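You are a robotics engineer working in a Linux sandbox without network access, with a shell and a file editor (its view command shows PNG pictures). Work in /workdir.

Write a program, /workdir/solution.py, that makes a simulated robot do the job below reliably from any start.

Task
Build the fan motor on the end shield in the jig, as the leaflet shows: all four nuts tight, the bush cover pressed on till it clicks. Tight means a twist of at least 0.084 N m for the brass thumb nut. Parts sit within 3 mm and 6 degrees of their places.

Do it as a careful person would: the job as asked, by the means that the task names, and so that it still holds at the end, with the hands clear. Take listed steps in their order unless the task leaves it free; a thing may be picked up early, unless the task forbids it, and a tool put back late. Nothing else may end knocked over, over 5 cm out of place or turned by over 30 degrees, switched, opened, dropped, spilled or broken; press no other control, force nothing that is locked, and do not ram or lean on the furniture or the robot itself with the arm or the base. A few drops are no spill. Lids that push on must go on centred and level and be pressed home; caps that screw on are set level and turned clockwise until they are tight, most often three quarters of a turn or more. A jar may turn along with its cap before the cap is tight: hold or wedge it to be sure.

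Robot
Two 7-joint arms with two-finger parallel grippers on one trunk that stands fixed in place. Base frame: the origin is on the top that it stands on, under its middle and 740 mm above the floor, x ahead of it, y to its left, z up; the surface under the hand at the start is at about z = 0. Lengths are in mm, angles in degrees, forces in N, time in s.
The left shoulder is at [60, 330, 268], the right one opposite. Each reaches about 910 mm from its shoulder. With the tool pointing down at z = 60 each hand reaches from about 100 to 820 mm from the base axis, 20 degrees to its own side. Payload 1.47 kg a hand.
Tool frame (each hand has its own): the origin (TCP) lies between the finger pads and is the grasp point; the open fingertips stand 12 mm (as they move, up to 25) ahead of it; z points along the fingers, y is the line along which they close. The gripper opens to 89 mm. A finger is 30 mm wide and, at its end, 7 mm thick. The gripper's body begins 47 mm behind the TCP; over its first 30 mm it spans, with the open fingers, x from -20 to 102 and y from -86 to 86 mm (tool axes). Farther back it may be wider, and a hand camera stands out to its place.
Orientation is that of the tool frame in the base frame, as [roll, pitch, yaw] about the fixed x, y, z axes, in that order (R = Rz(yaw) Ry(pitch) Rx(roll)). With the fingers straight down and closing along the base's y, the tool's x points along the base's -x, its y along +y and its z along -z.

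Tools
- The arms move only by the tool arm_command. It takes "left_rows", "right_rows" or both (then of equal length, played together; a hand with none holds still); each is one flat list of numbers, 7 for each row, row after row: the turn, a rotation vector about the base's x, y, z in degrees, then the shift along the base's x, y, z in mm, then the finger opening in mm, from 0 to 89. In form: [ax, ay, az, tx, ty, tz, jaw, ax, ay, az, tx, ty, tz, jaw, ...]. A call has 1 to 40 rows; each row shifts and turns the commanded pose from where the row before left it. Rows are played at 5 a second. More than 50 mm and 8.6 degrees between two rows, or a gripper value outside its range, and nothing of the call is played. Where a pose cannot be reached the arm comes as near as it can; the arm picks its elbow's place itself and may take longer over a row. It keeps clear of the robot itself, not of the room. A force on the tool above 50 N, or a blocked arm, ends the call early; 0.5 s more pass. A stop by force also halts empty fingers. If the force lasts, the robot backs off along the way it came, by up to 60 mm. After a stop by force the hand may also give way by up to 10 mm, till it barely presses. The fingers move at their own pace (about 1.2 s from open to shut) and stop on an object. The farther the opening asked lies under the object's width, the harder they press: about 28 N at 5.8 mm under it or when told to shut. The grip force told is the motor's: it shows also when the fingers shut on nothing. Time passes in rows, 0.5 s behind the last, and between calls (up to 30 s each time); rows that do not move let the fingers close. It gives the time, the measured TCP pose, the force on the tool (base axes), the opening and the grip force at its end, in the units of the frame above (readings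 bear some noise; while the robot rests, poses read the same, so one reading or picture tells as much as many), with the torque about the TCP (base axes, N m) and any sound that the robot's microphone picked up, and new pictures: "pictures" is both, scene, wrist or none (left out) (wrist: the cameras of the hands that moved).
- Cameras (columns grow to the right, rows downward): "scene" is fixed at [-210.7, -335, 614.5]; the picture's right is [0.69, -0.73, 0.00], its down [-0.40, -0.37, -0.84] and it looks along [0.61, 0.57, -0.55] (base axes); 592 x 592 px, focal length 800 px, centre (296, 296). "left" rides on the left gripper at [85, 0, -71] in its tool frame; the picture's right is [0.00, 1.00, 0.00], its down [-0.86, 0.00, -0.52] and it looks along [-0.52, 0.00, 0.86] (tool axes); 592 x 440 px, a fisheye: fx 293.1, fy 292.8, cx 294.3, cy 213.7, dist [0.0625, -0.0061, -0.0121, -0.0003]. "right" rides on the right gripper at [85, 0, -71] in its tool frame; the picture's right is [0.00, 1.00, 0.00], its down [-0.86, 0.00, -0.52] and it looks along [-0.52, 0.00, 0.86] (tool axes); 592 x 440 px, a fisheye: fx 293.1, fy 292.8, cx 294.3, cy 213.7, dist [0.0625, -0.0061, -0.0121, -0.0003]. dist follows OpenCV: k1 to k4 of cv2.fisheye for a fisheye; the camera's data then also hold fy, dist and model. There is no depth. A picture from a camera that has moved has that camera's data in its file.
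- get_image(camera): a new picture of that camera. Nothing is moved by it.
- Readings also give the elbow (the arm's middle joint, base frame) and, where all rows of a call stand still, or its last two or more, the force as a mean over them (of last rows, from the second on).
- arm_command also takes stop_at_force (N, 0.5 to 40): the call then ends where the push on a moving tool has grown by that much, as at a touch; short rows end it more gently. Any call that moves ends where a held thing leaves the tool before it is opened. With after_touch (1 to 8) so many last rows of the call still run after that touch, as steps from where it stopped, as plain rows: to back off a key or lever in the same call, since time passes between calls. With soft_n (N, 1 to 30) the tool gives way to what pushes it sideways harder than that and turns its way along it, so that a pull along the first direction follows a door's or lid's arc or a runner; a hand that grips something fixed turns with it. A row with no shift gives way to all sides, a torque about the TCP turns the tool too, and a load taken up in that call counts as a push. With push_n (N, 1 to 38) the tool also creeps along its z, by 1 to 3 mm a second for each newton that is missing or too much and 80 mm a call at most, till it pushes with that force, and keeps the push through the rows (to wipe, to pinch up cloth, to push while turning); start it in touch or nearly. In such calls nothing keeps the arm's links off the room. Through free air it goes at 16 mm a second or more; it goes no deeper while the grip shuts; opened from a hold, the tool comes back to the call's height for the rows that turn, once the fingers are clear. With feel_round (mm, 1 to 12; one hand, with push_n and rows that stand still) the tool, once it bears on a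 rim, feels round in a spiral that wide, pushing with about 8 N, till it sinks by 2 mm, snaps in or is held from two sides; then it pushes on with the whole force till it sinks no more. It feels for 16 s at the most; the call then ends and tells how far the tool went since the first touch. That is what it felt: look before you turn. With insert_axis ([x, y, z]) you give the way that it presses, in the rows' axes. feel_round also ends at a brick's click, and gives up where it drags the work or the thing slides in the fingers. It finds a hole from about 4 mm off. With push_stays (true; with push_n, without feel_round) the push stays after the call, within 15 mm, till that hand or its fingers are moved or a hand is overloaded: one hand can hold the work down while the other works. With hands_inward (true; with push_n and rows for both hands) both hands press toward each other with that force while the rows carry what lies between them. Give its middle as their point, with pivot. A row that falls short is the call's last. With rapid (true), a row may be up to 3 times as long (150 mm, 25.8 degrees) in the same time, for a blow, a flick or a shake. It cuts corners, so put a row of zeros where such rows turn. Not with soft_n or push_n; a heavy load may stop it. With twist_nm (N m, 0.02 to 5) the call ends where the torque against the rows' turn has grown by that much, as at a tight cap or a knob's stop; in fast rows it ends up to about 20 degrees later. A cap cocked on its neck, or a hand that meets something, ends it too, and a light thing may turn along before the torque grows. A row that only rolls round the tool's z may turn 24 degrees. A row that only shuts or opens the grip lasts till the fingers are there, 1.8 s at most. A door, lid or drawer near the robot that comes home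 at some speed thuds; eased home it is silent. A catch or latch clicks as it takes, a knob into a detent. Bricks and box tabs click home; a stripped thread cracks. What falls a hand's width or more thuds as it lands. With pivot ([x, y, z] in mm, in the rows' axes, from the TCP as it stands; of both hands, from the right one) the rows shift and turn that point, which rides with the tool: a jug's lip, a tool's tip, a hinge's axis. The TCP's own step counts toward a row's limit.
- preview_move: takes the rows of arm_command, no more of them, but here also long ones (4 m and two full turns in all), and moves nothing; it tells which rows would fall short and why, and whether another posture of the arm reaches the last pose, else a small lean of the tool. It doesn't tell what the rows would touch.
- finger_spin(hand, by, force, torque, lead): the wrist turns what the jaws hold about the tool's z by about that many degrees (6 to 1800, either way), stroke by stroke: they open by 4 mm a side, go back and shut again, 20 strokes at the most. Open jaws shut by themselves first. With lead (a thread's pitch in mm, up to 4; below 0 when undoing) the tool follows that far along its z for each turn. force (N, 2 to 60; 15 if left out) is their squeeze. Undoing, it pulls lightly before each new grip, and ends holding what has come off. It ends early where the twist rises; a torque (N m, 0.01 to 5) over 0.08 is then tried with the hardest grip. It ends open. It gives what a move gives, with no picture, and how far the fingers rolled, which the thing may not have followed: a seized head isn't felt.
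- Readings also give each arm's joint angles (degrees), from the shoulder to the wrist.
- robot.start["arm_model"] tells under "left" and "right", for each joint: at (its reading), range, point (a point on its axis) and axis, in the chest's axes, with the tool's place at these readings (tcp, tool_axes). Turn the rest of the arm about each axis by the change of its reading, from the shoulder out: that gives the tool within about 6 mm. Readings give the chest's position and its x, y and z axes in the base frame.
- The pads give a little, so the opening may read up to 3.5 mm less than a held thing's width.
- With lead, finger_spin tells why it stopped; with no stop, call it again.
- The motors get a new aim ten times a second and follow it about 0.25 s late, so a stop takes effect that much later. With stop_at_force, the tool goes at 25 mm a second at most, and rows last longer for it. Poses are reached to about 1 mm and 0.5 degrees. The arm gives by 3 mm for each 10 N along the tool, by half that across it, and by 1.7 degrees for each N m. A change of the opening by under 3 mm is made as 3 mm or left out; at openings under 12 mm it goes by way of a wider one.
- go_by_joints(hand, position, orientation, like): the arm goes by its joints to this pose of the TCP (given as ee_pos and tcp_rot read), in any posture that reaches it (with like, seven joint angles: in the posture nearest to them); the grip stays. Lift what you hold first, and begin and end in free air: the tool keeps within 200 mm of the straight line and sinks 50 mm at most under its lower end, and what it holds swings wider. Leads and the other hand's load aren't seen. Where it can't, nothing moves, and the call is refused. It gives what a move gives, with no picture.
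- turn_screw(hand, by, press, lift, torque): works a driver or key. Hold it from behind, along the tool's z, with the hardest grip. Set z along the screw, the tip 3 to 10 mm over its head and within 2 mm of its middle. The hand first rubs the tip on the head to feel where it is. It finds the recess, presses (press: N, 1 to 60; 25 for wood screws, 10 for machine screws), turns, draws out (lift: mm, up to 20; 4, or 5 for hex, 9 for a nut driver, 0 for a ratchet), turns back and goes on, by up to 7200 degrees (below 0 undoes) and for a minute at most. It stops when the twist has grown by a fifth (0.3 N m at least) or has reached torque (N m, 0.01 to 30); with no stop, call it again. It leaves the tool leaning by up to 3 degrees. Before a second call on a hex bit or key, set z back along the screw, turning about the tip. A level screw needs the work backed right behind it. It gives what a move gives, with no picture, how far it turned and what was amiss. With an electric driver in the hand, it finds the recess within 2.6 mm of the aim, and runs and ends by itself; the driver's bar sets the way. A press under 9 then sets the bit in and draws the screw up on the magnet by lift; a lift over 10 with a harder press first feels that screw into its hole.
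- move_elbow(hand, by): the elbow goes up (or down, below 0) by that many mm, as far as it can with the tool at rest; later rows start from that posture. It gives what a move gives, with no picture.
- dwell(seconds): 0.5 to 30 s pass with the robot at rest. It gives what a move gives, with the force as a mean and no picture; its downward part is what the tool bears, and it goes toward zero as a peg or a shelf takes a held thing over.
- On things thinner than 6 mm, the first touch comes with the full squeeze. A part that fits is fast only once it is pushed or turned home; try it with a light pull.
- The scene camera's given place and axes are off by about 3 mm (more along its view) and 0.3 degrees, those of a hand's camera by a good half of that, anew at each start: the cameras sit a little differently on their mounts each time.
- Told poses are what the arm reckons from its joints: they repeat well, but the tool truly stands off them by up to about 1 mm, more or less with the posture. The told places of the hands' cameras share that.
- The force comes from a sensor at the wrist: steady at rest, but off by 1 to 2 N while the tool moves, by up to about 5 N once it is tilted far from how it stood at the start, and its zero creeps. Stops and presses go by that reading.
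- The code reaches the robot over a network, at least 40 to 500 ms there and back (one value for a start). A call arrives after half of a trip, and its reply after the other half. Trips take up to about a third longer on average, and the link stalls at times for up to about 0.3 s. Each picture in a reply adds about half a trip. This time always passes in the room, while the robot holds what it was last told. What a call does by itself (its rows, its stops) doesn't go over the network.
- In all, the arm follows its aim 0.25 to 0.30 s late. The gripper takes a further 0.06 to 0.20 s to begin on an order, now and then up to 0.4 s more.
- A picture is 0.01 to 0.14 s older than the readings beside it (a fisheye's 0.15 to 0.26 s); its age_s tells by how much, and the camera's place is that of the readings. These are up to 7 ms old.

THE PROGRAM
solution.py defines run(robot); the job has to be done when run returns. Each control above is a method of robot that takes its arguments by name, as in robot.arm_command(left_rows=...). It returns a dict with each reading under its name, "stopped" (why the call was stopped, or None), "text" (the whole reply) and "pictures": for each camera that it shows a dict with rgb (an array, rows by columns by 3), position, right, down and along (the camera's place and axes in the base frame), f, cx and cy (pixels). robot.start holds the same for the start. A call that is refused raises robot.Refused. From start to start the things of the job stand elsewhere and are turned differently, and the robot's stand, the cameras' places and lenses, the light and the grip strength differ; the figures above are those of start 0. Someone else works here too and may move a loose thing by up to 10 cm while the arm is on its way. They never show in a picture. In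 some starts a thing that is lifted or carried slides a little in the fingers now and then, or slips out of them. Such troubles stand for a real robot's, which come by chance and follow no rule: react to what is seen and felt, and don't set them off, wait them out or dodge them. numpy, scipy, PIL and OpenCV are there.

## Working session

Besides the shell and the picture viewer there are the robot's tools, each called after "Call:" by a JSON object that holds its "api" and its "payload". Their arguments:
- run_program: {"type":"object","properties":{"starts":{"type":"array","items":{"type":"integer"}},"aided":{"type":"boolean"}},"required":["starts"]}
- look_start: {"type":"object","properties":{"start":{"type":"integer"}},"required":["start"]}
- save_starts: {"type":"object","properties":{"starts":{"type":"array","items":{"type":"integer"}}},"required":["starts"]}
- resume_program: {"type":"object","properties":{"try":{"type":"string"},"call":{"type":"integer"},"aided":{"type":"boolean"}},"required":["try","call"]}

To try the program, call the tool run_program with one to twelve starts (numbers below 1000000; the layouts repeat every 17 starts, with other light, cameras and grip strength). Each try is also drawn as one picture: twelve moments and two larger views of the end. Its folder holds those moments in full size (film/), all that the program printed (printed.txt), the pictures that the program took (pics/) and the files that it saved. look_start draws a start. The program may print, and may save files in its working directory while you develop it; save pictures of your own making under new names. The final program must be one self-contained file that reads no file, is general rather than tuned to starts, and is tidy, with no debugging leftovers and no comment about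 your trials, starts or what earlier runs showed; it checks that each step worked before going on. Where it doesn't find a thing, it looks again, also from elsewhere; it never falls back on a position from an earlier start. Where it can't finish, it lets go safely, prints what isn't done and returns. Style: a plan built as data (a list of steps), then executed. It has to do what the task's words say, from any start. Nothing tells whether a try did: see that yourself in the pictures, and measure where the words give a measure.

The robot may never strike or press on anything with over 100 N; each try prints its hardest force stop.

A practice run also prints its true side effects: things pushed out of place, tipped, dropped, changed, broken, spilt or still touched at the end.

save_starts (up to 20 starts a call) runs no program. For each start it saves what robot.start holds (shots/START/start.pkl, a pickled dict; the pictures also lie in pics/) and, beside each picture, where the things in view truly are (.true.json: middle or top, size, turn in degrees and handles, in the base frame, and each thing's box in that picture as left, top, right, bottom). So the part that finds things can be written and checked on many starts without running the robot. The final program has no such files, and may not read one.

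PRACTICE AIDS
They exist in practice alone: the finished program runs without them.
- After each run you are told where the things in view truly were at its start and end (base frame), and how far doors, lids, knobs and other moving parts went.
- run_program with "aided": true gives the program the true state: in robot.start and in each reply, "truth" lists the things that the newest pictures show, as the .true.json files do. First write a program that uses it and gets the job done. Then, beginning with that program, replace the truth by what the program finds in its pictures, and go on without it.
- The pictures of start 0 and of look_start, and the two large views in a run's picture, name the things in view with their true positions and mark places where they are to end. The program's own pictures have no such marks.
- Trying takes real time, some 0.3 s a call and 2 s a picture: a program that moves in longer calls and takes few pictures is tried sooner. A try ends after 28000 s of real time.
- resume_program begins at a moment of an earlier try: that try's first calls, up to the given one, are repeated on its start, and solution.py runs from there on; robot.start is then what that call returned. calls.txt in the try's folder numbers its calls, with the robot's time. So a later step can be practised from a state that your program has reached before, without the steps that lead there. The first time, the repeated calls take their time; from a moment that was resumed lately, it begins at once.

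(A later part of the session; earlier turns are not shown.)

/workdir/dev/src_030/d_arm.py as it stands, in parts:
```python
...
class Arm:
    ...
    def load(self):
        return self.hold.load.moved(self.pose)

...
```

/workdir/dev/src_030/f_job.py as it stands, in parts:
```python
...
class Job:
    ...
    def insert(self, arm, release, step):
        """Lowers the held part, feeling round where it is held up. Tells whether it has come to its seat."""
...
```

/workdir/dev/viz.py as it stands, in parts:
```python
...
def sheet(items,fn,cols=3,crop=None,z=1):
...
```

View /workdir/dev/a.png

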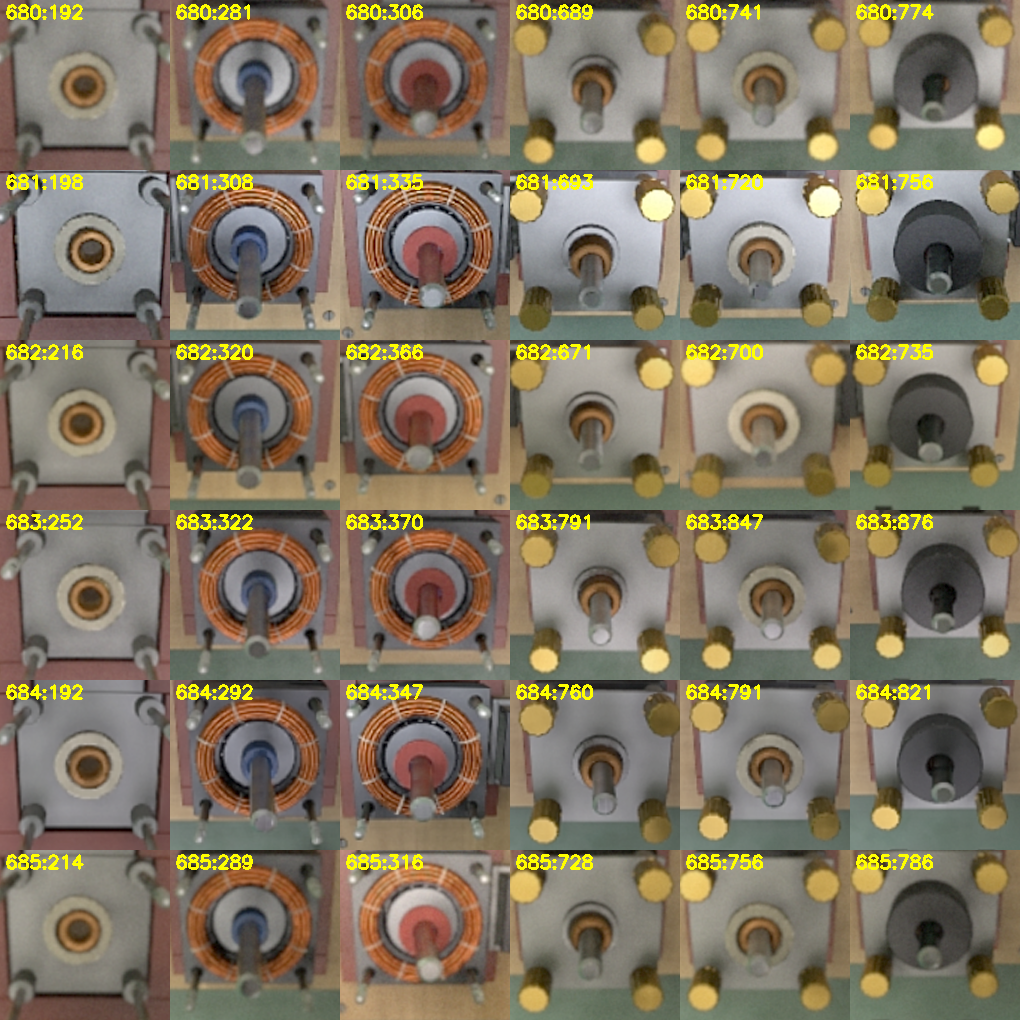

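View /workdir/dev/b.png

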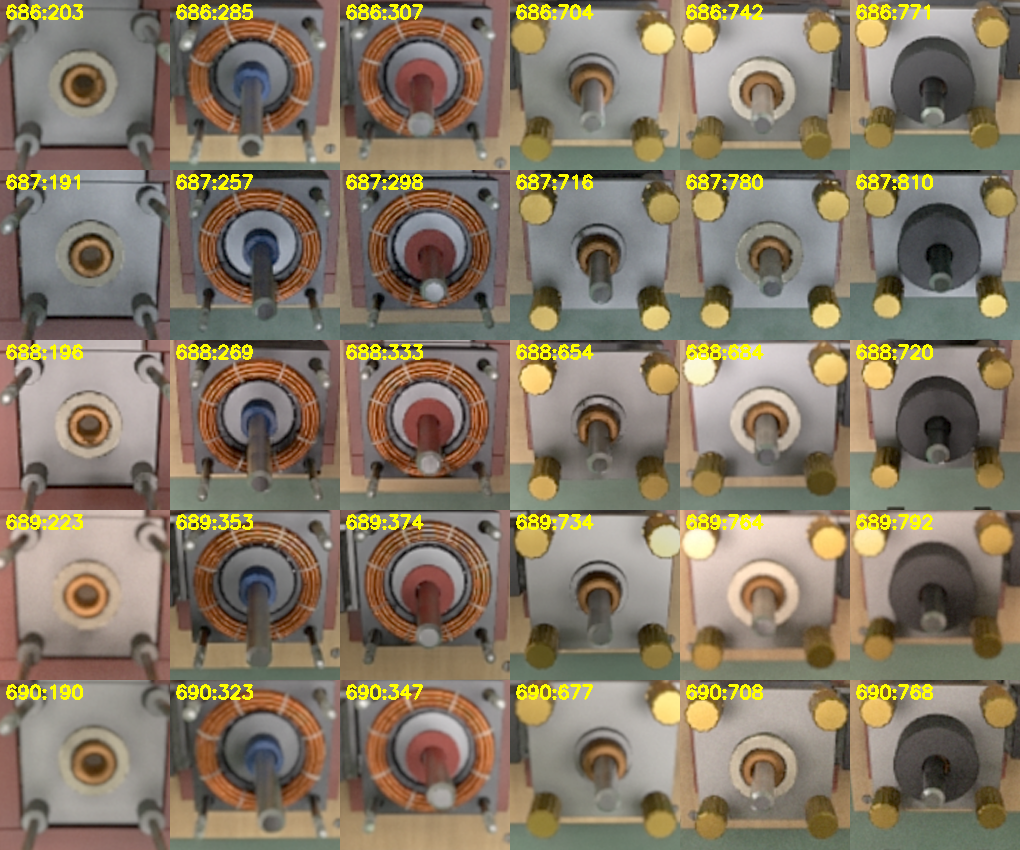

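```bash
cd /workdir; sed -n 128,235p runs/030_start691/calls.txt | awk '{printf "%s:%s:%s  ",$1,$2,substr($4,1,4)}'; echo; python3 - <<'EOF'
import sys,cv2,numpy as np,json
sys.path.insert(0,'/workdir/dev'); from viz import sheet
d='/workdir/runs/030_start691/pics/'
for n in (162,200,206,213,220,267,295): print(n,json.load(open(d+f'{n}_left.json'))['position'])
sheet([(n,(255*(cv2.imread(d+f'{n}_left.png')[...,::-1]/255.)**.7).astype(np.uint8)) for n in (162,200,213,220,267,295)],'/workdir/dev/a.png',3,(196,60,396,270),2.2)
EOF
```

```text
128:208.2:arm_  129:209.4:arm_  130:210.7:arm_  131:212.4:arm_  132:212.6:prev  133:213.7:arm_  134:215.2:go_b  135:216.5:go_b  136:217.6:arm_  137:218.7:arm_  138:222.3:arm_  139:224.2:arm_  140:242.3:arm_  141:251.0:arm_  142:259.7:arm_  143:260.7:arm_  144:262.6:arm_  145:263.9:arm_  146:264.0:prev  147:264.9:arm_  148:266.9:arm_  149:268.2:arm_  150:269.5:arm_  151:270.8:arm_  152:271.9:arm_  153:272.2:prev  154:273.2:arm_  155:273.4:prev  156:275.6:go_b  157:277.0:go_b  158:278.6:arm_  159:279.7:arm_  160:280.0:prev  161:282.7:arm_  162:284.4:arm_  163:285.6:arm_  164:287.3:arm_  165:287.5:prev  166:288.4:arm_  167:289.6:go_b  168:290.9:go_b  169:292.1:go_b  170:293.2:arm_  171:294.2:arm_  172:298.1:arm_  173:300.6:arm_  174:300.7:prev  175:301.6:arm_  176:302.6:arm_  177:303.7:arm_  178:307.7:arm_  179:310.4:arm_  180:310.6:prev  181:313.2:go_b  182:314.3:arm_  183:315.4:arm_  184:319.5:arm_  185:322.2:arm_  186:322.3:prev  187:325.0:go_b  188:326.0:arm_  189:327.1:arm_  190:330.8:arm_  191:332.0:arm_  192:350.0:arm_  193:351.2:arm_  194:360.6:arm_  195:361.4:arm_  196:362.7:arm_  197:364.8:arm_  198:366.0:arm_  199:367.6:arm_  200:369.5:arm_  201:371.6:arm_  202:374.2:arm_  203:375.5:arm_  204:375.6:prev  205:376.5:arm_  206:382.9:arm_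  207:384.4:arm_  208:385.7:arm_  209:388.5:arm_  210:388.7:prev  211:388.9:prev  212:390.2:go_b  213:391.3:arm_  214:393.0:arm_  215:396.7:arm_  216:398.0:arm_  217:400.0:arm_  218:400.2:prev  219:401.0:arm_  220:402.1:arm_  221:402.9:prev  222:405.4:arm_  223:407.2:arm_  224:409.2:arm_  225:410.4:arm_  226:411.7:arm_  227:413.4:arm_  228:413.6:prev  229:414.6:arm_  230:416.7:go_b  231:417.7:arm_  232:418.8:arm_  233:422.4:arm_  234:425.1:arm_  235:425.9:arm_  
162 [371.1, 142.8, 209.1]
200 [371.7, 142.8, 210.0]
206 [371.0, 142.0, 209.1]
213 [371.2, 230.1, 209.9]
220 [371.2, 142.6, 210.4]
267 [371.8, 142.6, 209.2]
295 [360.8, 153.4, 220.0]
```

View /workdir/dev/a.png

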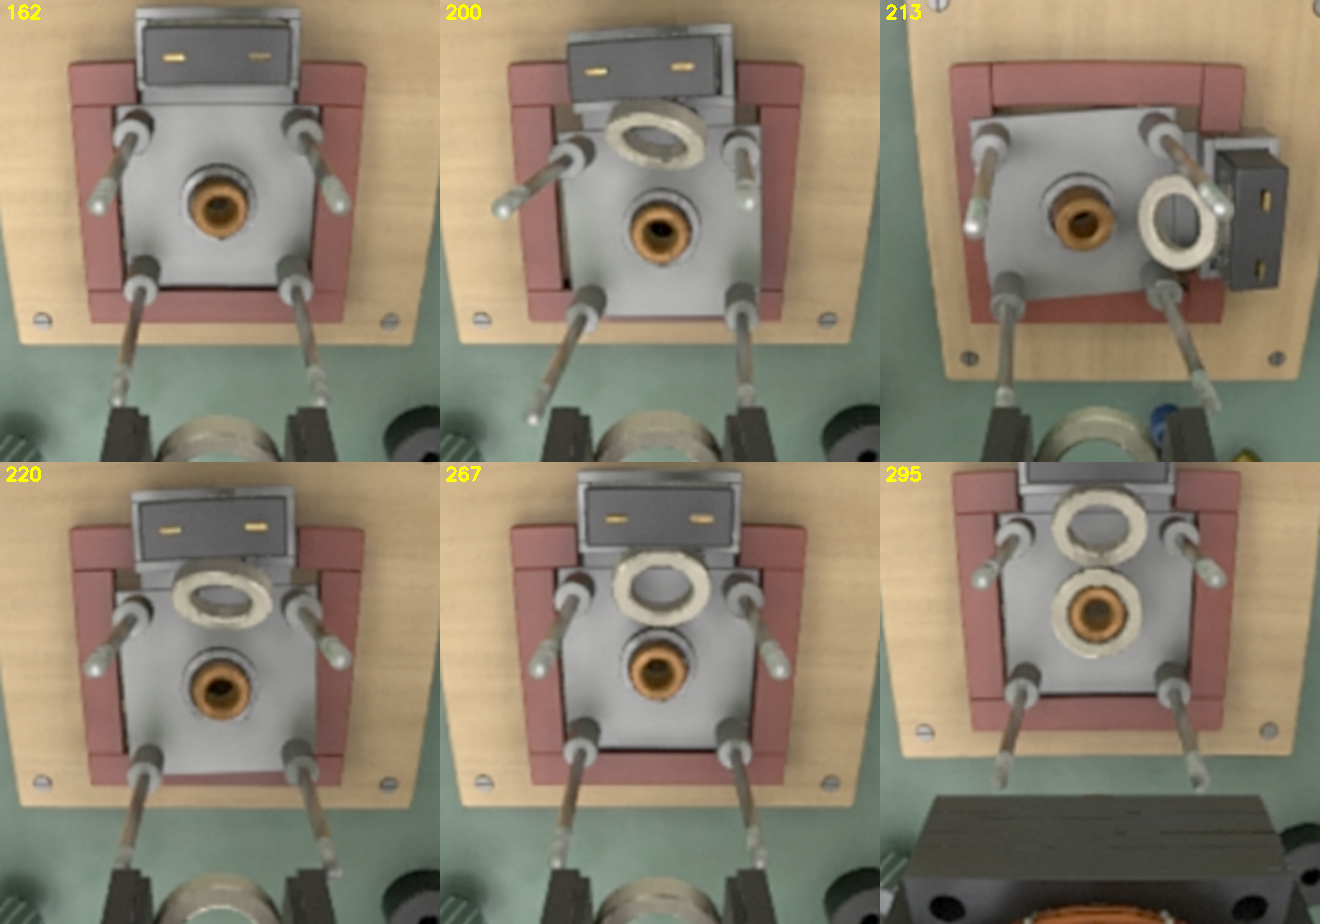

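```bash
cd /workdir; cat > solution.py <<'EOF'
def run(robot):
    print('\n'.join(l for l in robot.start['text'].split('\n') if not l.startswith(('right', 'chest', 'truth'))))
    print([(t['name'], t['centre'], t['tilt']) for t in robot.start.get('truth') or []])
    r = robot.get_image(camera='left')
    print([(t['name'], t['centre'], t['tilt'], t['foot_top_z']) for t in r.get('truth') or [] if 'felt' in t['name'] or 'rear' in t['name'] or 'bush' in t['name']])
    raise SystemError('end of probe')
EOF
grep -n "def stride" -A8 src/a_geometry.py; grep -n "def glide" -A12 src/a_geometry.py
```

```text
78:def stride(one, other):
79-    """About how far the outermost part of a hand goes from one pose to the other."""
80-    return norm(one[:3, 3] - other[:3, 3]) + 2 * turn_between(one, other)
81-
82-
83-def glide(poses, step):
84-    """The same way, in even steps of that length and 8 degrees at the most."""
85-    turns = Rotation.from_matrix([pose[:3, :3] for pose in poses])
86-    points = np.array([pose[:3, 3] for pose in poses])
83:def glide(poses, step):
84-    """The same way, in even steps of that length and 8 degrees at the most."""
85-    turns = Rotation.from_matrix([pose[:3, :3] for pose in poses])
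86-    points = np.array([pose[:3, 3] for pose in poses])
87-    times = np.cumsum([0] + [max(norm(a[:3, 3] - b[:3, 3]) / step, turn_between(a, b) / 8, 1e-6)
88-                             for a, b in pairwise(poses)])
89-    ticks = np.linspace(0, times[-1], int(np.ceil(times[-1])) + 1)
90-    points = np.transpose([np.interp(ticks, times, axis) for axis in points.T])
91-    return list(map(frame, points, Slerp(times, turns)(ticks).as_rotvec(degrees=True)))
92-
93-
94-def line(start, end):
95-    return np.linspace(start, end, int(np.clip(norm(np.subtract(end, start)) / 1.5, 2, 30)) + 1)
```

Call:
{"api": "resume_program", "payload": {"try": "030_start691", "call": 140, "aided": true}}

```text
start 691: the program crashed; ended at 243 s after 1 calls; force stops 0; side effects: fm rear was pushed out of place; fm felt is still touched; fm rear is still touched; picture: runs/031_start691/film.png
truly, at the start (base frame, mm): bronze bush middle [422.0, 437.0, 7.0], turned -122.0 degrees; felt oil ring middle [607.0, 297.0, 23.0], turned -135.0 degrees; bronze bush middle [466.0, 262.0, 7.0], turned 128.0 degrees; felt oil ring middle [568.0, 258.0, 23.0], turned -135.0 degrees; wound stator middle [363.0, 394.0, 21.0], turned -122.0 degrees; cage rotor middle [307.0, 329.0, 50.0], turned 155.0 degrees; blue spacer middle [277.0, 94.0, 6.0], turned -139.0 degrees; red fibre washer middle [530.0, 219.0, 22.0], turned -135.0 degrees; front end shield middle [245.0, -11.0, 13.0], turned -89.0 degrees; white shaft collar middle [200.0, -79.0, 8.0], turned -126.0 degrees; box capacitor middle [108.0, 46.0, 16.0], turned 52.0 degrees; brass thumb nut middle [376.0, 60.0, 7.0], turned -73.0 degrees; brass thumb nut middle [283.0, 53.0, 7.0], turned -169.0 degrees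; brass thumb nut middle [436.0, 206.0, 7.0], turned 58.0 degrees; brass thumb nut middle [114.0, -95.0, 7.0], turned 122.0 degrees; black bush cover middle [185.0, 204.0, 8.0], turned 23.0 degrees
truly, at the end (base frame, mm): bronze bush middle [422.0, 437.0, 7.0], turned -122.0 degrees; felt oil ring middle [607.0, 297.0, 23.0], turned -135.0 degrees; bronze bush middle [326.0, 188.0, 192.0], turned 99.0 degrees; felt oil ring middle [326.0, 188.0, 197.0], turned -169.0 degrees; wound stator middle [363.0, 394.0, 21.0], turned -122.0 degrees; cage rotor middle [307.0, 329.0, 50.0], turned 155.0 degrees; blue spacer middle [277.0, 94.0, 6.0], turned -139.0 degrees; red fibre washer middle [530.0, 219.0, 22.0], turned -135.0 degrees; front end shield middle [245.0, -11.0, 13.0], turned -89.0 degrees; white shaft collar middle [200.0, -79.0, 8.0], turned -126.0 degrees; box capacitor middle [360.0, 157.0, 194.0], turned 47.0 degrees; brass thumb nut middle [376.0, 60.0, 7.0], turned -73.0 degrees; brass thumb nut middle [283.0, 53.0, 7.0], turned -169.0 degrees; brass thumb nut middle [436.0, 206.0, 7.0], turned 58.0 degrees; brass thumb nut middle [114.0, -95.0, 7.0], turned 122.0 degrees; black bush cover middle [185.0, 204.0, 8.0], turned 23.0 degrees
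clock: 242.3
left_ee_pos: [328.1, 185.9, 214.0]
left_tcp_rot: [-179.9, 0.1, -45.7]
left_contact_force: [0.1, 0.0, -1.6]
left_mean force: [0.15, 0.08, 1.06]
left_moment: [0.03, 0.04, -0.01]
left_width: 23.9
left_finger_force: 23.6
left_joint angles: [25.4, -32.5, 2.6, 148.8, 1.5, 63.7, -18.8]
left_elbow: [-42.8, 376.1, 542.9]
left joints allow a turn about the tool's z of: [230.0, -240.0]
the left tool went since the first touch: [-1.3, 0.2, 165.3]
[('bronze bush', [422.0, 437.0, 7.0], 0), ('felt oil ring', [607.0, 297.0, 23.0], 0), ('bronze bush', [326.0, 188.0, 192.0], 11), ('felt oil ring', [326.0, 188.0, 197.0], 1), ('wound stator', [363.0, 394.0, 21.0], 0), ('cage rotor', [307.0, 329.0, 50.0], 0), ('blue spacer', [277.0, 94.0, 6.0], 0), ('red fibre washer', [530.0, 219.0, 22.0], 0), ('front end shield', [245.0, -11.0, 13.0], 0), ('white shaft collar', [200.0, -79.0, 8.0], 0), ('box capacitor', [360.0, 157.0, 194.0], 8), ('brass thumb nut', [376.0, 60.0, 7.0], 90), ('brass thumb nut', [283.0, 53.0, 7.0], 90), ('brass thumb nut', [436.0, 206.0, 7.0], 90), ('brass thumb nut', [114.0, -95.0, 7.0], 90), ('black bush cover', [185.0, 204.0, 8.0], 0)]
[('bronze bush', [422.0, 437.0, 7.0], 0, [0.0, 13.0]), ('felt oil ring', [607.0, 297.0, 23.0], 0, [20.0, 26.0]), ('bronze bush', [326.0, 188.0, 192.0], 11, [184.0, 201.0]), ('felt oil ring', [326.0, 188.0, 197.0], 1, [194.0, 200.0]), ('black bush cover', [185.0, 204.0, 8.0], 0, [0.0, 17.0])]
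Traceback (most recent call last):
  File "solution.py", line 6, in run
    raise SystemError('end of probe')
SystemError: end of probe
```

Call:
{"api": "resume_program", "payload": {"try": "030_start691", "call": 139, "aided": true}}

```text
start 691: the program crashed; ended at 224 s after 1 calls; force stops 0; side effects: fm felt is still touched; picture: runs/032_start691/film.png
truly, at the start (base frame, mm): bronze bush middle [422.0, 437.0, 7.0], turned -122.0 degrees; felt oil ring middle [607.0, 297.0, 23.0], turned -135.0 degrees; bronze bush middle [466.0, 262.0, 7.0], turned 128.0 degrees; felt oil ring middle [568.0, 258.0, 23.0], turned -135.0 degrees; wound stator middle [363.0, 394.0, 21.0], turned -122.0 degrees; cage rotor middle [307.0, 329.0, 50.0], turned 155.0 degrees; blue spacer middle [277.0, 94.0, 6.0], turned -139.0 degrees; red fibre washer middle [530.0, 219.0, 22.0], turned -135.0 degrees; front end shield middle [245.0, -11.0, 13.0], turned -89.0 degrees; white shaft collar middle [200.0, -79.0, 8.0], turned -126.0 degrees; box capacitor middle [108.0, 46.0, 16.0], turned 52.0 degrees; brass thumb nut middle [376.0, 60.0, 7.0], turned -73.0 degrees; brass thumb nut middle [283.0, 53.0, 7.0], turned -169.0 degrees; brass thumb nut middle [436.0, 206.0, 7.0], turned 58.0 degrees; brass thumb nut middle [114.0, -95.0, 7.0], turned 122.0 degrees; black bush cover middle [185.0, 204.0, 8.0], turned 23.0 degrees
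truly, at the end (base frame, mm): bronze bush middle [422.0, 437.0, 7.0], turned -122.0 degrees; felt oil ring middle [607.0, 297.0, 23.0], turned -135.0 degrees; bronze bush middle [328.0, 186.0, 31.0], turned 99.0 degrees; felt oil ring middle [328.0, 187.0, 40.0], turned -164.0 degrees; wound stator middle [363.0, 394.0, 21.0], turned -122.0 degrees; cage rotor middle [307.0, 329.0, 50.0], turned 155.0 degrees; blue spacer middle [277.0, 94.0, 6.0], turned -139.0 degrees; red fibre washer middle [530.0, 219.0, 22.0], turned -135.0 degrees; front end shield middle [245.0, -11.0, 13.0], turned -89.0 degrees; white shaft collar middle [200.0, -79.0, 8.0], turned -126.0 degrees; box capacitor middle [360.0, 155.0, 40.0], turned 45.0 degrees; brass thumb nut middle [376.0, 60.0, 7.0], turned -73.0 degrees; brass thumb nut middle [283.0, 53.0, 7.0], turned -169.0 degrees; brass thumb nut middle [436.0, 206.0, 7.0], turned 58.0 degrees; brass thumb nut middle [114.0, -95.0, 7.0], turned 122.0 degrees; black bush cover middle [185.0, 204.0, 8.0], turned 23.0 degrees
clock: 224.2
left_ee_pos: [328.8, 185.6, 59.5]
left_tcp_rot: [-180.0, 0.0, -44.9]
left_contact_force: [0.0, 0.0, 0.1]
left_moment: [0.03, 0.01, -0.01]
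left_width: 25.2
left_finger_force: 1.2
left_joint angles: [25.4, -11.6, 3.1, 162.0, 1.2, 29.7, -17.5]
left_elbow: [52.0, 331.0, 566.1]
left joints allow a turn about the tool's z of: [170.0, -240.0]
stopped in row 6 (left hand): the force on the tool changed by as much as was asked; the commanded pose now lies on the row's line, as far along as the tool got
[('bronze bush', [422.0, 437.0, 7.0], 0), ('felt oil ring', [607.0, 297.0, 23.0], 0), ('bronze bush', [328.0, 186.0, 31.0], 6), ('felt oil ring', [328.0, 187.0, 40.0], 1), ('wound stator', [363.0, 394.0, 21.0], 0), ('cage rotor', [307.0, 329.0, 50.0], 0), ('blue spacer', [277.0, 94.0, 6.0], 0), ('red fibre washer', [530.0, 219.0, 22.0], 0), ('front end shield', [245.0, -11.0, 13.0], 0), ('white shaft collar', [200.0, -79.0, 8.0], 0), ('box capacitor', [360.0, 155.0, 40.0], 0), ('brass thumb nut', [376.0, 60.0, 7.0], 90), ('brass thumb nut', [283.0, 53.0, 7.0], 90), ('brass thumb nut', [436.0, 206.0, 7.0], 90), ('brass thumb nut', [114.0, -95.0, 7.0], 90), ('black bush cover', [185.0, 204.0, 8.0], 0)]
[('bronze bush', [422.0, 437.0, 7.0], 0, [0.0, 13.0]), ('felt oil ring', [607.0, 297.0, 23.0], 0, [20.0, 26.0]), ('bronze bush', [328.0, 186.0, 31.0], 6, [24.0, 39.0]), ('felt oil ring', [328.0, 187.0, 40.0], 1, [36.0, 43.0]), ('black bush cover', [185.0, 204.0, 8.0], 0, [0.0, 17.0])]
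Traceback (most recent call last):
  File "solution.py", line 6, in run
    raise SystemError('end of probe')
SystemError: end of probe
```

```bash
cd /workdir; for f in runs/02[2-9]_start*/log.txt; do awk -v f=$f '/^STEP/{s=$3" "$2} /^ TAKE/{t=1} s ~ /^felt/ && /feel_ro|INSERTED|TROUBLE|j25 stop_at=4/{print f, s, $0}' $f; done | cut -c1-230 > dev/o1.txt; grep -c INSERTED dev/o1.txt; grep -c feel_ro dev/o1.txt; grep -B1 -A2 feel_ro dev/o1.txt | head -70; echo; grep "INSERTED" dev/o1.txt | awk '{print $2,$3,$5,$7}' | sort | uniq -c | sort -k2,3 -k5n | awk '{printf "%s;", $0}'
```

```text
45
18
runs/022_start206/log.txt felt 2   . 183 296s l 11r j25 stop_at=4 [299.9  63.6  57.6] F [-0.5  0.2  0.2] w 25.2 1.7 e3/-1 TOUCH
runs/022_start206/log.txt felt 2   . 184 314s l 3r j25 push_n=8 feel_ro=2.5 [299.3  64.1  49. ] F [0.9 1.7 9.2] w 24.5 12.9 e4/-0 the left tool went since the first touch: [-0.7, 0.3, 0.0]
runs/022_start206/log.txt felt 2  INSERTED True height -4.1 off [-0.5 -0.  -4.1]
runs/022_start206/log.txt felt 13   . 854 1866s l 9r j25 stop_at=4 [299.4  63.6 125.9] F [ 1.1 -0.4  1.7] w 24.8 1.8 e3/-3
runs/022_start206/log.txt felt 13   . 855 1868s l 11r j25 stop_at=4 [299.1  63.5 119.1] F [ 1.3 -0.8  1.3] w 25.2 1.9 e3/-3 TOUCH
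runs/022_start206/log.txt felt 13   . 856 1881s l 3r j25 push_n=8 feel_ro=2.5 [299.5  63.6 109.3] F [-2.   2.   9.2] w 24.8 2.5 e3/-3
runs/022_start206/log.txt felt 13  INSERTED True height -3.7 off [-0.1 -0.3 -3.7]
runs/022_start207/log.txt felt 2   . 179 337s l 15r j25 stop_at=4 [250.7 213.6  65.5] F [0.  0.4 0.6] w 25.2 2.9 e-1/4
--
runs/022_start207/log.txt felt 13   . 764 1896s l 11r j25 stop_at=4 [250.1 214.5 115.9] F [-0.1  0.1  0.4] w 24.8 1.6 e-1/3 TOUCH
runs/022_start207/log.txt felt 13   . 765 1913s l 3r j25 push_n=8 feel_ro=2.5 [250.5 213.8 109.1] F [-0.3  4.1  8.3] w 25.2 1.9 e-0/2 the left tool went since the first touch: [0.4, -0.1, -2.4]
runs/022_start207/log.txt felt 13  INSERTED True height -3.5 off [ 0.8 -0.1 -3.5]
runs/022_start208/log.txt felt 2   . 149 222s l 15r j25 stop_at=4 [327.7 186.6  66.3] F [ 0.7  0.  -0.2] w 25.2 2.3 e2/-2
runs/022_start208/log.txt felt 2   . 150 224s l 11r j25 stop_at=4 [328.1 186.1  59.9] F [ 0.7 -0.2  0. ] w 25.2 2.0 e2/-2 TOUCH
runs/022_start208/log.txt felt 2   . 151 243s l 3r j25 push_n=8 feel_ro=2.5 [328.5 186.4  49.2] F [-2.6  2.3  7.3] w 24.8 13.9 e2/-2 the left tool went since the first touch: [0.8, 0.1, 0.0]
runs/022_start208/log.txt felt 2  INSERTED True height -4.2 off [ 0.7  0.5 -4.2]
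runs/022_start208/log.txt felt 13   . 866 1743s l 9r j25 stop_at=4 [329.4 185.6 125.6] F [-0.1  2.1 -0.3] w 25.2 1.1 e2/-4
--
runs/022_start211/log.txt felt 13   . 820 1776s l 11r j25 stop_at=4 [299.2 164.3 117.8] F [-0.1  0.2 -0.5] w 25.2 0.5 e0/-1 TOUCH
runs/022_start211/log.txt felt 13   . 821 1795s l 3r j25 push_n=8 feel_ro=2.5 [300.3 165.3 108.9] F [ 0.3 -1.5  8.6] w 24.1 5.2 e1/-1 the left tool went since the first touch: [1.1, 1.1, 0.1]
runs/022_start211/log.txt felt 13  INSERTED True height -3.9 off [ 1.3  0.8 -3.9]
runs/022_start213/log.txt felt 2   . 147 262s l 5r j25 stop_at=4 [321.4 202.8  34.9] F [-0.5  0.3  0.3] w 24.0 2.0 e1/-1
--
runs/022_start213/log.txt felt 2   . 176 300s l 11r j25 stop_at=4 [300.   63.9  60.9] F [-0.6  0.6  0.4] w 24.3 3.0 e2/-1 TOUCH
runs/022_start213/log.txt felt 2   . 177 312s l 3r j25 push_n=8 feel_ro=2.5 [300.   64.1  49. ] F [-1.9  1.8  6.5] w 24.8 2.7 e3/-0
runs/022_start213/log.txt felt 2  INSERTED True height -5.3 off [ 0.5 -0.1 -5.3]
runs/022_start213/log.txt felt 13   . 741 1739s l 9r j25 stop_at=4 [300.1  64.8 126.3] F [-0.4  0.6  0.7] w 24.8 1.8 e4/-5
runs/022_start213/log.txt felt 13   . 742 1741s l 11r j25 stop_at=4 [300.   64.6 119.6] F [-0.3  0.5  0.7] w 24.8 1.8 e4/-5 TOUCH
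runs/022_start213/log.txt felt 13   . 743 1754s l 3r j25 push_n=8 feel_ro=2.5 [300.4  64.4 109.2] F [-2.5  2.4  8.5] w 24.3 1.3 e5/-4
runs/022_start213/log.txt felt 13  INSERTED True height -4.1 off [ 0.8 -0.7 -4.1]
runs/022_start214/log.txt felt 2   . 146 224s l 15r j25 stop_at=4 [249.1 114.3  65.5] F [ 0.3  0.2 -0.3] w 24.8 2.9 e3/-4
runs/022_start214/log.txt felt 2   . 147 226s l 11r j25 stop_at=4 [250.  113.3  58.8] F [ 0.4  0.2 -0.4] w 24.8 2.7 e3/-5 TOUCH
runs/022_start214/log.txt felt 2   . 148 227s l 3r j25 push_n=8 feel_ro=2.5 [249.8 113.4  54.2] F [ 0.3  0.2 -0.4] w 24.4 2.1 e3/-4 stopped in row 3 (left hand): the held thing left the tool; the commanded pose is now the measured
runs/022_start214/log.txt felt 2  INSERTED True height 1.0 off [ 0.3 -0.3  1. ]
runs/022_start214/log.txt felt 13   . 809 1716s l 9r j25 stop_at=4 [250.1 114.3 126.3] F [-1.2  1.1 -0.1] w 24.0 2.7 e3/-7
runs/022_start214/log.txt felt 13   . 810 1718s l 11r j25 stop_at=4 [249.8 114.4 120.1] F [-1.5  0.8 -0.1] w 24.0 3.2 e3/-6 TOUCH
runs/022_start214/log.txt felt 13   . 811 1721s l 3r j25 push_n=8 feel_ro=2.5 [249.9 114.2 109.5] F [-0.4  0.8 -0.4] w 23.6 3.0 e3/-7 the left tool went since the first touch: [-0.5, 0.5, -4.5] stopped in row 3 (left hand): the he
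runs/022_start214/log.txt felt 13  INSERTED True height -3.9 off [ 0.3 -0.2 -3.9]
runs/022_start215/log.txt felt 2   . 155 249s l 15r j25 stop_at=4 [327.7 186.4  66.3] F [ 0.2 -0.2  0. ] w 25.2 2.2 e1/-2
runs/022_start215/log.txt felt 2   . 156 251s l 11r j25 stop_at=4 [328.2 186.3  59.9] F [-0.2  0.   0.2] w 25.2 2.2 e1/-2 TOUCH
runs/022_start215/log.txt felt 2   . 157 269s l 3r j25 push_n=8 feel_ro=2.5 [330.1 187.1  48.7] F [-3.8  1.2  9.2] w 25.6 2.7 e2/-1 the left tool went since the first touch: [1.1, 1.2, -0.1]
runs/022_start215/log.txt felt 2  INSERTED True height -4.8 off [ 0.8  1.8 -4.8]
runs/022_start215/log.txt felt 13   . 665 1503s l 9r j25 stop_at=4 [327.9 187.2 125.8] F [0.7 0.5 0.4] w 24.8 1.4 e2/-3
--
runs/023_start91/log.txt felt 2   . 268 490s l 11r j25 stop_at=4 [200.3  63.1  60.2] F [ 0.3 -0.1  0.1] w 24.5 2.7 e4/-4 TOUCH
runs/023_start91/log.txt felt 2   . 269 492s l 3r j25 push_n=8 feel_ro=2.5 [200.3  63.   54.7] F [ 0.2  0.1 -0.1] w 24.8 2.5 e4/-4 stopped in row 3 (left hand): the held thing left the tool; the commanded pose is now the measured 
runs/023_start91/log.txt felt 2  INSERTED True height 0.7 off [0.4 0.  0.7]
runs/023_start96/log.txt felt 2   . 242 369s l 15r j25 stop_at=4 [328.1 186.4  67.2] F [0. 0. 0.] w 24.7 1.9 e2/-2
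--
runs/026_start17/log.txt felt 2   . 146 271s l 11r j25 stop_at=4 [300.2 263.9  59.7] F [-0.6  0.6 -0.2] w 24.8 3.5 e-1/2 TOUCH
runs/026_start17/log.txt felt 2   . 147 290s l 3r j25 push_n=8 feel_ro=2.5 [296.6 266.6 172.4] F [-0.1  0.  -0.1] w 25.2 1.6 e-0/1 the left tool went since the first touch: [-3.7, 3.1, 122.9]
runs/026_start17/log.txt felt 2   . 148 299s l 40r j25 stop_at=4 [297.  266.7 111.7] F [-0.3  0.4 -0.1] w 25.2 1.6 e-0/2
runs/026_start17/log.txt felt 2   . 149 308s l 40r j25 stop_at=4 [297.1 266.5  53.1] F [-0.2 -0.1  0. ] w 25.2 0.8 e-0/0 TOUCH
--
runs/026_start18/log.txt felt 2   . 134 244s l 11r j25 stop_at=4 [249.9  13.7  59. ] F [ 0.9  0.2 -0.4] w 24.8 3.1 e3/0 TOUCH
runs/026_start18/log.txt felt 2   . 135 250s l 3r j25 push_n=8 feel_ro=2.5 [249.4  15.   48.9] F [0.4 0.  0.5] w 25.5 2.0 e4/0 the left tool went since the first touch: [-0.9, 1.7, 0.0] stopped in row 3 (left hand): the held thing
runs/026_start18/log.txt felt 2  INSERTED True height -4.0 off [-0.2  0.9 -4. ]
runs/026_start18/log.txt felt 2   . 144 268s l 3r j25 push_n=8 feel_ro=2.5 [249.4  14.3  51.2] F [ 0.8  0.3 -0.5] w 24.5 3.1 e5/1 the left tool went since the first touch: [-0.1, 0.0, -0.7] stopped in row 3 (left hand): the held t
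runs/026_start19/log.txt felt 2   . 158 294s l 15r j25 stop_at=4 [300.2  63.7  66.1] F [0.1 0.  0. ] w 25.3 1.3 e3/-1
runs/026_start19/log.txt felt 2   . 159 297s l 11r j25 stop_at=4 [300.5  63.6  50.2] F [-0.4 -0.1  2.1] w 24.8 1.3 e3/-0
--
runs/026_start21/log.txt felt 2   . 137 212s l 11r j25 stop_at=4 [328.3 186.6  59.5] F [-0.3 -0.3 -0.5] w 25.2 2.0 e3/-3 TOUCH
runs/026_start21/log.txt felt 2   . 138 229s l 3r j25 push_n=8 feel_ro=2.5 [325.  187.1 173.7] F [-0.2  0.   0. ] w 23.7 3.1 e3/-9 the left tool went since the first touch: [-4.0, 0.9, 124.6]
runs/026_start21/log.txt felt 2   . 139 238s l 40r j25 stop_at=4 [325.  186.6 113.6] F [-0.2 -0.2 -0.2] w 23.7 4.2 e4/-8
runs/026_start21/log.txt felt 2   . 140 247s l 40r j25 stop_at=4 [325.2 186.6  57.1] F [0.  0.1 0.2] w 23.7 3.9 e4/-4 TOUCH
runs/026_start21/log.txt felt 2   . 141 265s l 3r j25 push_n=8 feel_ro=3.5 [324.7 188.9  49.4] F [2.  3.8 7.3] w 23.7 3.3 e4/-4 the left tool went since the first touch: [-1.3, 1.9, -0.1]
runs/026_start21/log.txt felt 2  INSERTED True height -3.3 off [-4.1 -0.6 -3.3]
runs/026_start22/log.txt felt 2  TROUBLE fit the felt ring has dropped over the motor
--
runs/026_start26/log.txt felt 2   . 144 247s l 11r j25 stop_at=4 [299.5  64.4  55.5] F [ 0.2 -0.5 -0.4] w 23.9 3.1 e4/-0 TOUCH

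      1 felt 1 True -3.4;      1 felt 1 True -0.4;      1 felt 13 True -4.1;      2 felt 13 True -3.9;      1 felt 13 True -3.7;      1 felt 13 True -3.5;      1 felt 13 True -2.5;      2 felt 13 True -1.7;      1 felt 13 True -1.6;      1 felt 13 True -0.8;      1 felt 13 True -0.4;      1 felt 13 True -0.3;      1 felt 2 True -5.3;      1 felt 2 True -4.8;      1 felt 2 True -4.3;      1 felt 2 True -4.2;      1 felt 2 True -4.1;      1 felt 2 True -4.0;      1 felt 2 True -3.3;      1 felt 2 True -3.0;      1 felt 2 True -2.8;      1 felt 2 True -2.7;      1 felt 2 True -2.6;      1 felt 2 True -2.0;      3 felt 2 True -1.7;      1 felt 2 True -1.5;      2 felt 2 True -1.4;      1 felt 2 True -1.3;      1 felt 2 True -1.1;      1 felt 2 True -1.0;      1 felt 2 True -0.8;      1 felt 2 True -0.7;      1 felt 2 True -0.4;      2 felt 2 True -0.3;      1 felt 2 True -0.2;      1 felt 2 True 0.0;      1 felt 2 True 0.3;      1 felt 2 True 0.7;      1 felt 2 True 1.0;
```

```bash
cd /workdir; python3 - <<'EOF'
import glob,re,collections
st=collections.defaultdict(list)
for f in sorted(glob.glob('runs/0[12]*_start*/log.txt')):
    if int(f[5:8])<17: continue
    s=None; prev=None
    for l in open(f):
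        if l.startswith('STEP'): s=' '.join(l.split(' call')[0].split()[2:])
        m=re.search(r'\[\s*([-\d.]+)\s+([-\d.]+)\s+([-\d.]+)\s*\] F',l)
        if not m: continue
        z=float(m[3])
        if 'feel_ro' in l:
            w=re.search(r'first touch: \[(.*?)\]',l); sq=re.search(r' w ([\d.]+) ([\d.]+)',l)
            st[s].append((round(z-prev,1), float(w[1].split(',')[2]) if w else None, float(sq[2]) if 'felt' in s else '', f[5:8]+'_'+f.split('start')[1].split('/')[0] if z-prev>3 else ''))
        prev=z
for k,v in st.items(): print(k,len(v),' '.join('%s/%s%s%s'%(a,b,'' if c=='' else '/q%s'%c,d and '!'+d) for a,b,c,d in v),'\n')
EOF
cat dev/probe5.py | head -30
```

```text
bush 88 -3.4/-3.2 -3.5/-3.3 -3.9/-2.8 -2.9/-2.9 -4.4/-4.3 -4.3/-4.3 -4.8/-4.8 -5.0/-4.5 -4.0/-4.1 -3.7/-3.6 -4.4/-4.1 -4.7/-4.6 -4.3/-4.1 -4.2/-4.3 -4.5/-4.2 -3.0/-3.0 -4.3/-4.1 -39.9/-39.8 -4.1/-4.1 -4.1/-4.1 -5.0/-4.8 -3.4/-3.4 -4.3/-4.0 -3.9/-4.0 -3.8/-3.8 -3.4/-3.4 -4.2/-4.2 -2.6/-2.6 -3.8/-4.0 -4.8/-4.8 -3.4/-3.4 -4.4/-4.4 -4.0/-4.4 -4.8/-4.6 -5.0/-5.4 -4.0/-4.3 -4.4/-4.8 -3.0/-3.0 -4.6/-4.6 -5.0/-4.7 -4.0/-4.4 -4.5/-4.5 -4.8/-4.0 -3.6/-3.5 -4.9/-4.9 -4.5/-4.6 -4.3/-4.4 -2.6/-2.8 -3.3/-3.1 -3.8/-4.1 -4.2/-4.3 -2.5/-2.4 -3.6/-3.8 -4.0/-3.8 -3.4/-3.5 -4.3/-4.2 -3.6/-3.7 -4.6/-4.6 -3.3/-3.2 -4.8/-4.7 -3.4/-3.3 -4.5/-4.7 -4.8/-4.6 -2.7/-2.8 -5.2/-4.4 -3.2/-3.0 -4.3/-4.4 -4.6/-4.8 -4.5/-4.2 -4.1/-4.2 -3.7/-3.6 -4.8/-4.7 -4.3/-3.7 -3.9/-4.2 -3.1/-2.8 -1.0/-0.9 -4.4/-3.9 -3.6/-3.4 -5.0/-4.9 -3.5/-3.2 -3.3/-2.8 -4.4/-4.4 -0.4/-0.6 -0.7/-0.5 -4.3/-3.9 -3.8/-3.4 -4.0/-4.2 -1.2/-1.3 

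felt ring 38 -10.4/0.1/q13.1 -11.9/0.1/q12.6 -7.1/None/q1.3 -11.9/0.2/q5.4 -11.0/-0.5/q3.0 -6.8/0.0/q2.5 -9.0/0.2/q5.1 -9.6/0.0/q3.1 -9.9/0.1/q12.4 -12.4/-10.4/q3.3 -11.4/-11.0/q2.8 -10.3/None/q1.6 -10.8/-1.1/q1.9 -10.5/0.0/q2.0 -6.2/-3.7/q4.5 -9.4/0.0/q2.0 -8.0/0.1/q11.8 -8.1/0.1/q11.8 -8.8/1.3/q13.4 -8.3/-0.2/q4.2 -8.6/0.0/q12.9 -9.8/None/q2.5 -6.8/-2.4/q1.9 -10.7/0.0/q13.9 -8.9/0.1/q5.2 -11.9/None/q2.7 -10.4/None/q1.3 -4.6/None/q2.1 -10.6/-4.5/q3.0 -11.2/-0.1/q2.7 -5.5/None/q2.5 112.7/122.9/q1.6!026_17 -10.1/0.0/q2.0 -2.2/-0.7/q3.1 114.2/124.6/q3.1!026_21 -7.7/-0.1/q3.3 -6.5/-2.5/q4.3 -3.0/-1.5/q2.6 

rotor 13 -1.4/-1.5 -1.9/-1.7 -1.0/-1.1 -1.7/-1.6 -10.9/-1.9 -10.3/-1.4 -1.2/-1.4 -2.1/-1.4 -23.5/-1.0 -24.4/-1.3 -23.7/-1.0 -1.6/-1.5 -2.3/-1.7 

nut 100 -5.1/-5.4 -4.3/0.5 -5.4/-0.4 -5.4/-5.5 -6.0/-5.9 -6.1/-5.7 -6.1/-5.9 -6.6/-6.4 -7.3/-2.1 -7.1/-1.9 -9.0/-5.7 -5.4/-0.1 -5.6/-5.7 -7.0/-1.7 -7.5/-2.0 -5.4/-0.2 -6.0/-5.6 -5.8/-0.6 -5.5/-0.5 -5.3/-5.3 -5.5/-5.2 -5.9/-5.6 -6.5/-1.3 -5.9/-5.7 -5.7/-5.6 -5.4/-0.3 -6.0/-0.6 -5.3/-5.4 -6.0/-5.8 -5.9/-5.8 -5.4/-0.2 -7.5/-7.5 -5.5/-5.5 -5.7/-5.6 -5.7/-5.4 -6.1/-0.9 -5.7/-5.8 -5.5/-5.5 -6.5/-1.4 -5.9/-5.6 -6.8/-1.4 -5.9/-0.7 -5.7/-0.6 -6.1/-6.0 -5.0/0.2 -5.5/-5.5 -5.8/-5.7 -6.0/-5.8 -5.6/-5.3 -5.5/-5.6 -2.0/-1.9 -2.3/-2.2 -2.7/-2.5 -5.7/-0.3 -3.2/-3.2 -5.4/-5.3 -1.9/-1.8 -1.4/-1.5 -4.3/-1.9 -6.6/-4.1 -6.5/-3.8 -1.5/-1.1 -2.0/-1.7 -2.2/-2.3 -1.3/-1.0 -1.2/-1.2 -2.9/-2.8 -0.3/-0.2 -0.5/-0.5 -0.3/-0.4 -0.5/-0.5 -0.5/-0.4 -0.1/-0.5 -1.1/-1.2 -1.9/-1.8 -0.7/-0.7 -1.8/-1.6 -1.3/-1.3 -2.9/-2.2 -0.8/-0.8 -1.2/-1.3 -2.1/-2.2 -1.0/-0.7 -0.9/-1.1 -1.4/-1.4 -0.3/-0.4 -1.5/-1.3 -1.2/-0.9 -1.3/-0.9 -1.6/-1.5 -0.8/-0.6 -0.9/-0.7 -1.2/-1.0 -1.3/-1.3 -1.0/-1.1 -1.9/-2.0 -2.4/-1.7 -7.1/-1.7 -3.1/-2.8 -1.1/-1.1 

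collar 17 -23.2/-23.1 -23.2/-23.2 -22.6/-22.7 -22.4/-22.6 -22.6/-22.9 -0.9/-0.6 -23.7/-23.3 -23.2/-23.3 -23.5/-0.9 -23.0/-23.4 -23.1/-23.2 -22.8/-23.3 -22.6/-0.1 -22.4/-22.7 -23.0/-22.9 -23.0/-22.8 -22.4/-0.4 

stator 6 -42.2/-42.1 -43.5/-0.8 -41.0/0.3 -41.6/-0.1 -41.7/-0.5 -2.4/-2.1 

capacitor 15 -10.2/-10.1 -8.8/-8.9 -9.7/0.0 -8.6/0.1 -9.9/-9.8 -8.3/0.1 -9.0/0.0 -10.0/-9.9 -8.7/0.0 -9.7/0.2 -8.4/0.4 -8.8/-8.9 -8.3/-0.1 -10.0/-9.9 -8.5/0.2 

cover 14 -24.6/-24.7 -24.0/-24.1 -24.5/-24.6 -24.5/-24.7 -24.1/-24.1 -24.3/-24.5 -7.0/0.9 -28.9/-28.2 -24.1/0.1 -8.4/-0.1 -7.1/-6.0 -24.0/-0.5 -7.7/0.3 -0.4/-0.2 

front shield 16 -28.9/-17.0 -29.8/-29.5 -45.5/-45.0 -28.9/-0.1 -1.9/0.0 -29.1/-16.9 -3.2/-0.8 -0.2/-0.2 -0.5/-0.3 1.6/1.4 -1.8/-0.2 0.5/0.9 -0.1/0.0 0.9/1.1 -0.1/-0.2 -5.7/-4.8 

spacer 8 -0.3/-0.1 -54.8/0.1 -0.3/-0.3 1.2/1.4 2.3/2.4 2.3/2.1 2.0/1.9 1.6/1.7 

washer 3 -2.8/-2.5 -1.4/-1.3 0.1/-0.1 

_S.dropped = set(); _S.lost = None
_way_in = Job.way_in
def _drop(job, arm, release, step):
    way = _way_in(job, arm, release, step); k = len(PLAN) - len(job.bench.unfitted)
    if k in _S.dropped or k < _S.first: return way
    _S.dropped.add(k); mode = _S.rng.choice(list('AABBCCDE')); entry = way[0]
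    over = raised(entry, arm.pose[2, 3] - entry[2, 3]); here = arm.aim
    goal = {'A': here, 'B': frame((over - here)[:3, 3] * _S.rng.uniform(.4, .9)) @ here, 'C': over, 'D': raised(entry, 4),
            'E': frame(heading(_S.rng.uniform(0, 360)) * 45) @ over}[mode]
    if mode == 'D': arm.follow([over])
    if stride(goal, arm.pose) > 2: arm.follow([goal], 10)
    log(' DROP', k, step.part.name, mode, apply(inv(job.bench.motor.pose), arm.load.middle)); _S.lost = (arm, step, mode)
    jaw, hold = arm.jaw, arm.hold; arm.hold = None; arm.grip(hold.width + 4); arm.rest(2); arm.hold = hold
    arm.grip(jaw); arm.rest(3); log('NOT LOST?'); return way
Job.way_in = _drop
_retake = Job.retake
def _rt(job, arm, *a):
    r = _retake(job, arm, *a); log(' RETAKE', r, arm.width)
    if r: _S.lost = None
    return r
Job.retake = _rt
_find = Job.find
def _fd(job, part):
    b = job.bench
    if _S.lost:
        arm, step, mode = _S.lost; _S.lost = None; _S.tag = 'jig'; seen = {}
        for twist in (0, -90, 90):
            for shot in job.shoot_jig(arm, twist):
                for x in _S.truth:
                    if _N.get(x['name']) is part: seen[tuple(np.round(np.array(x['centre']) / 5))] = x
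```

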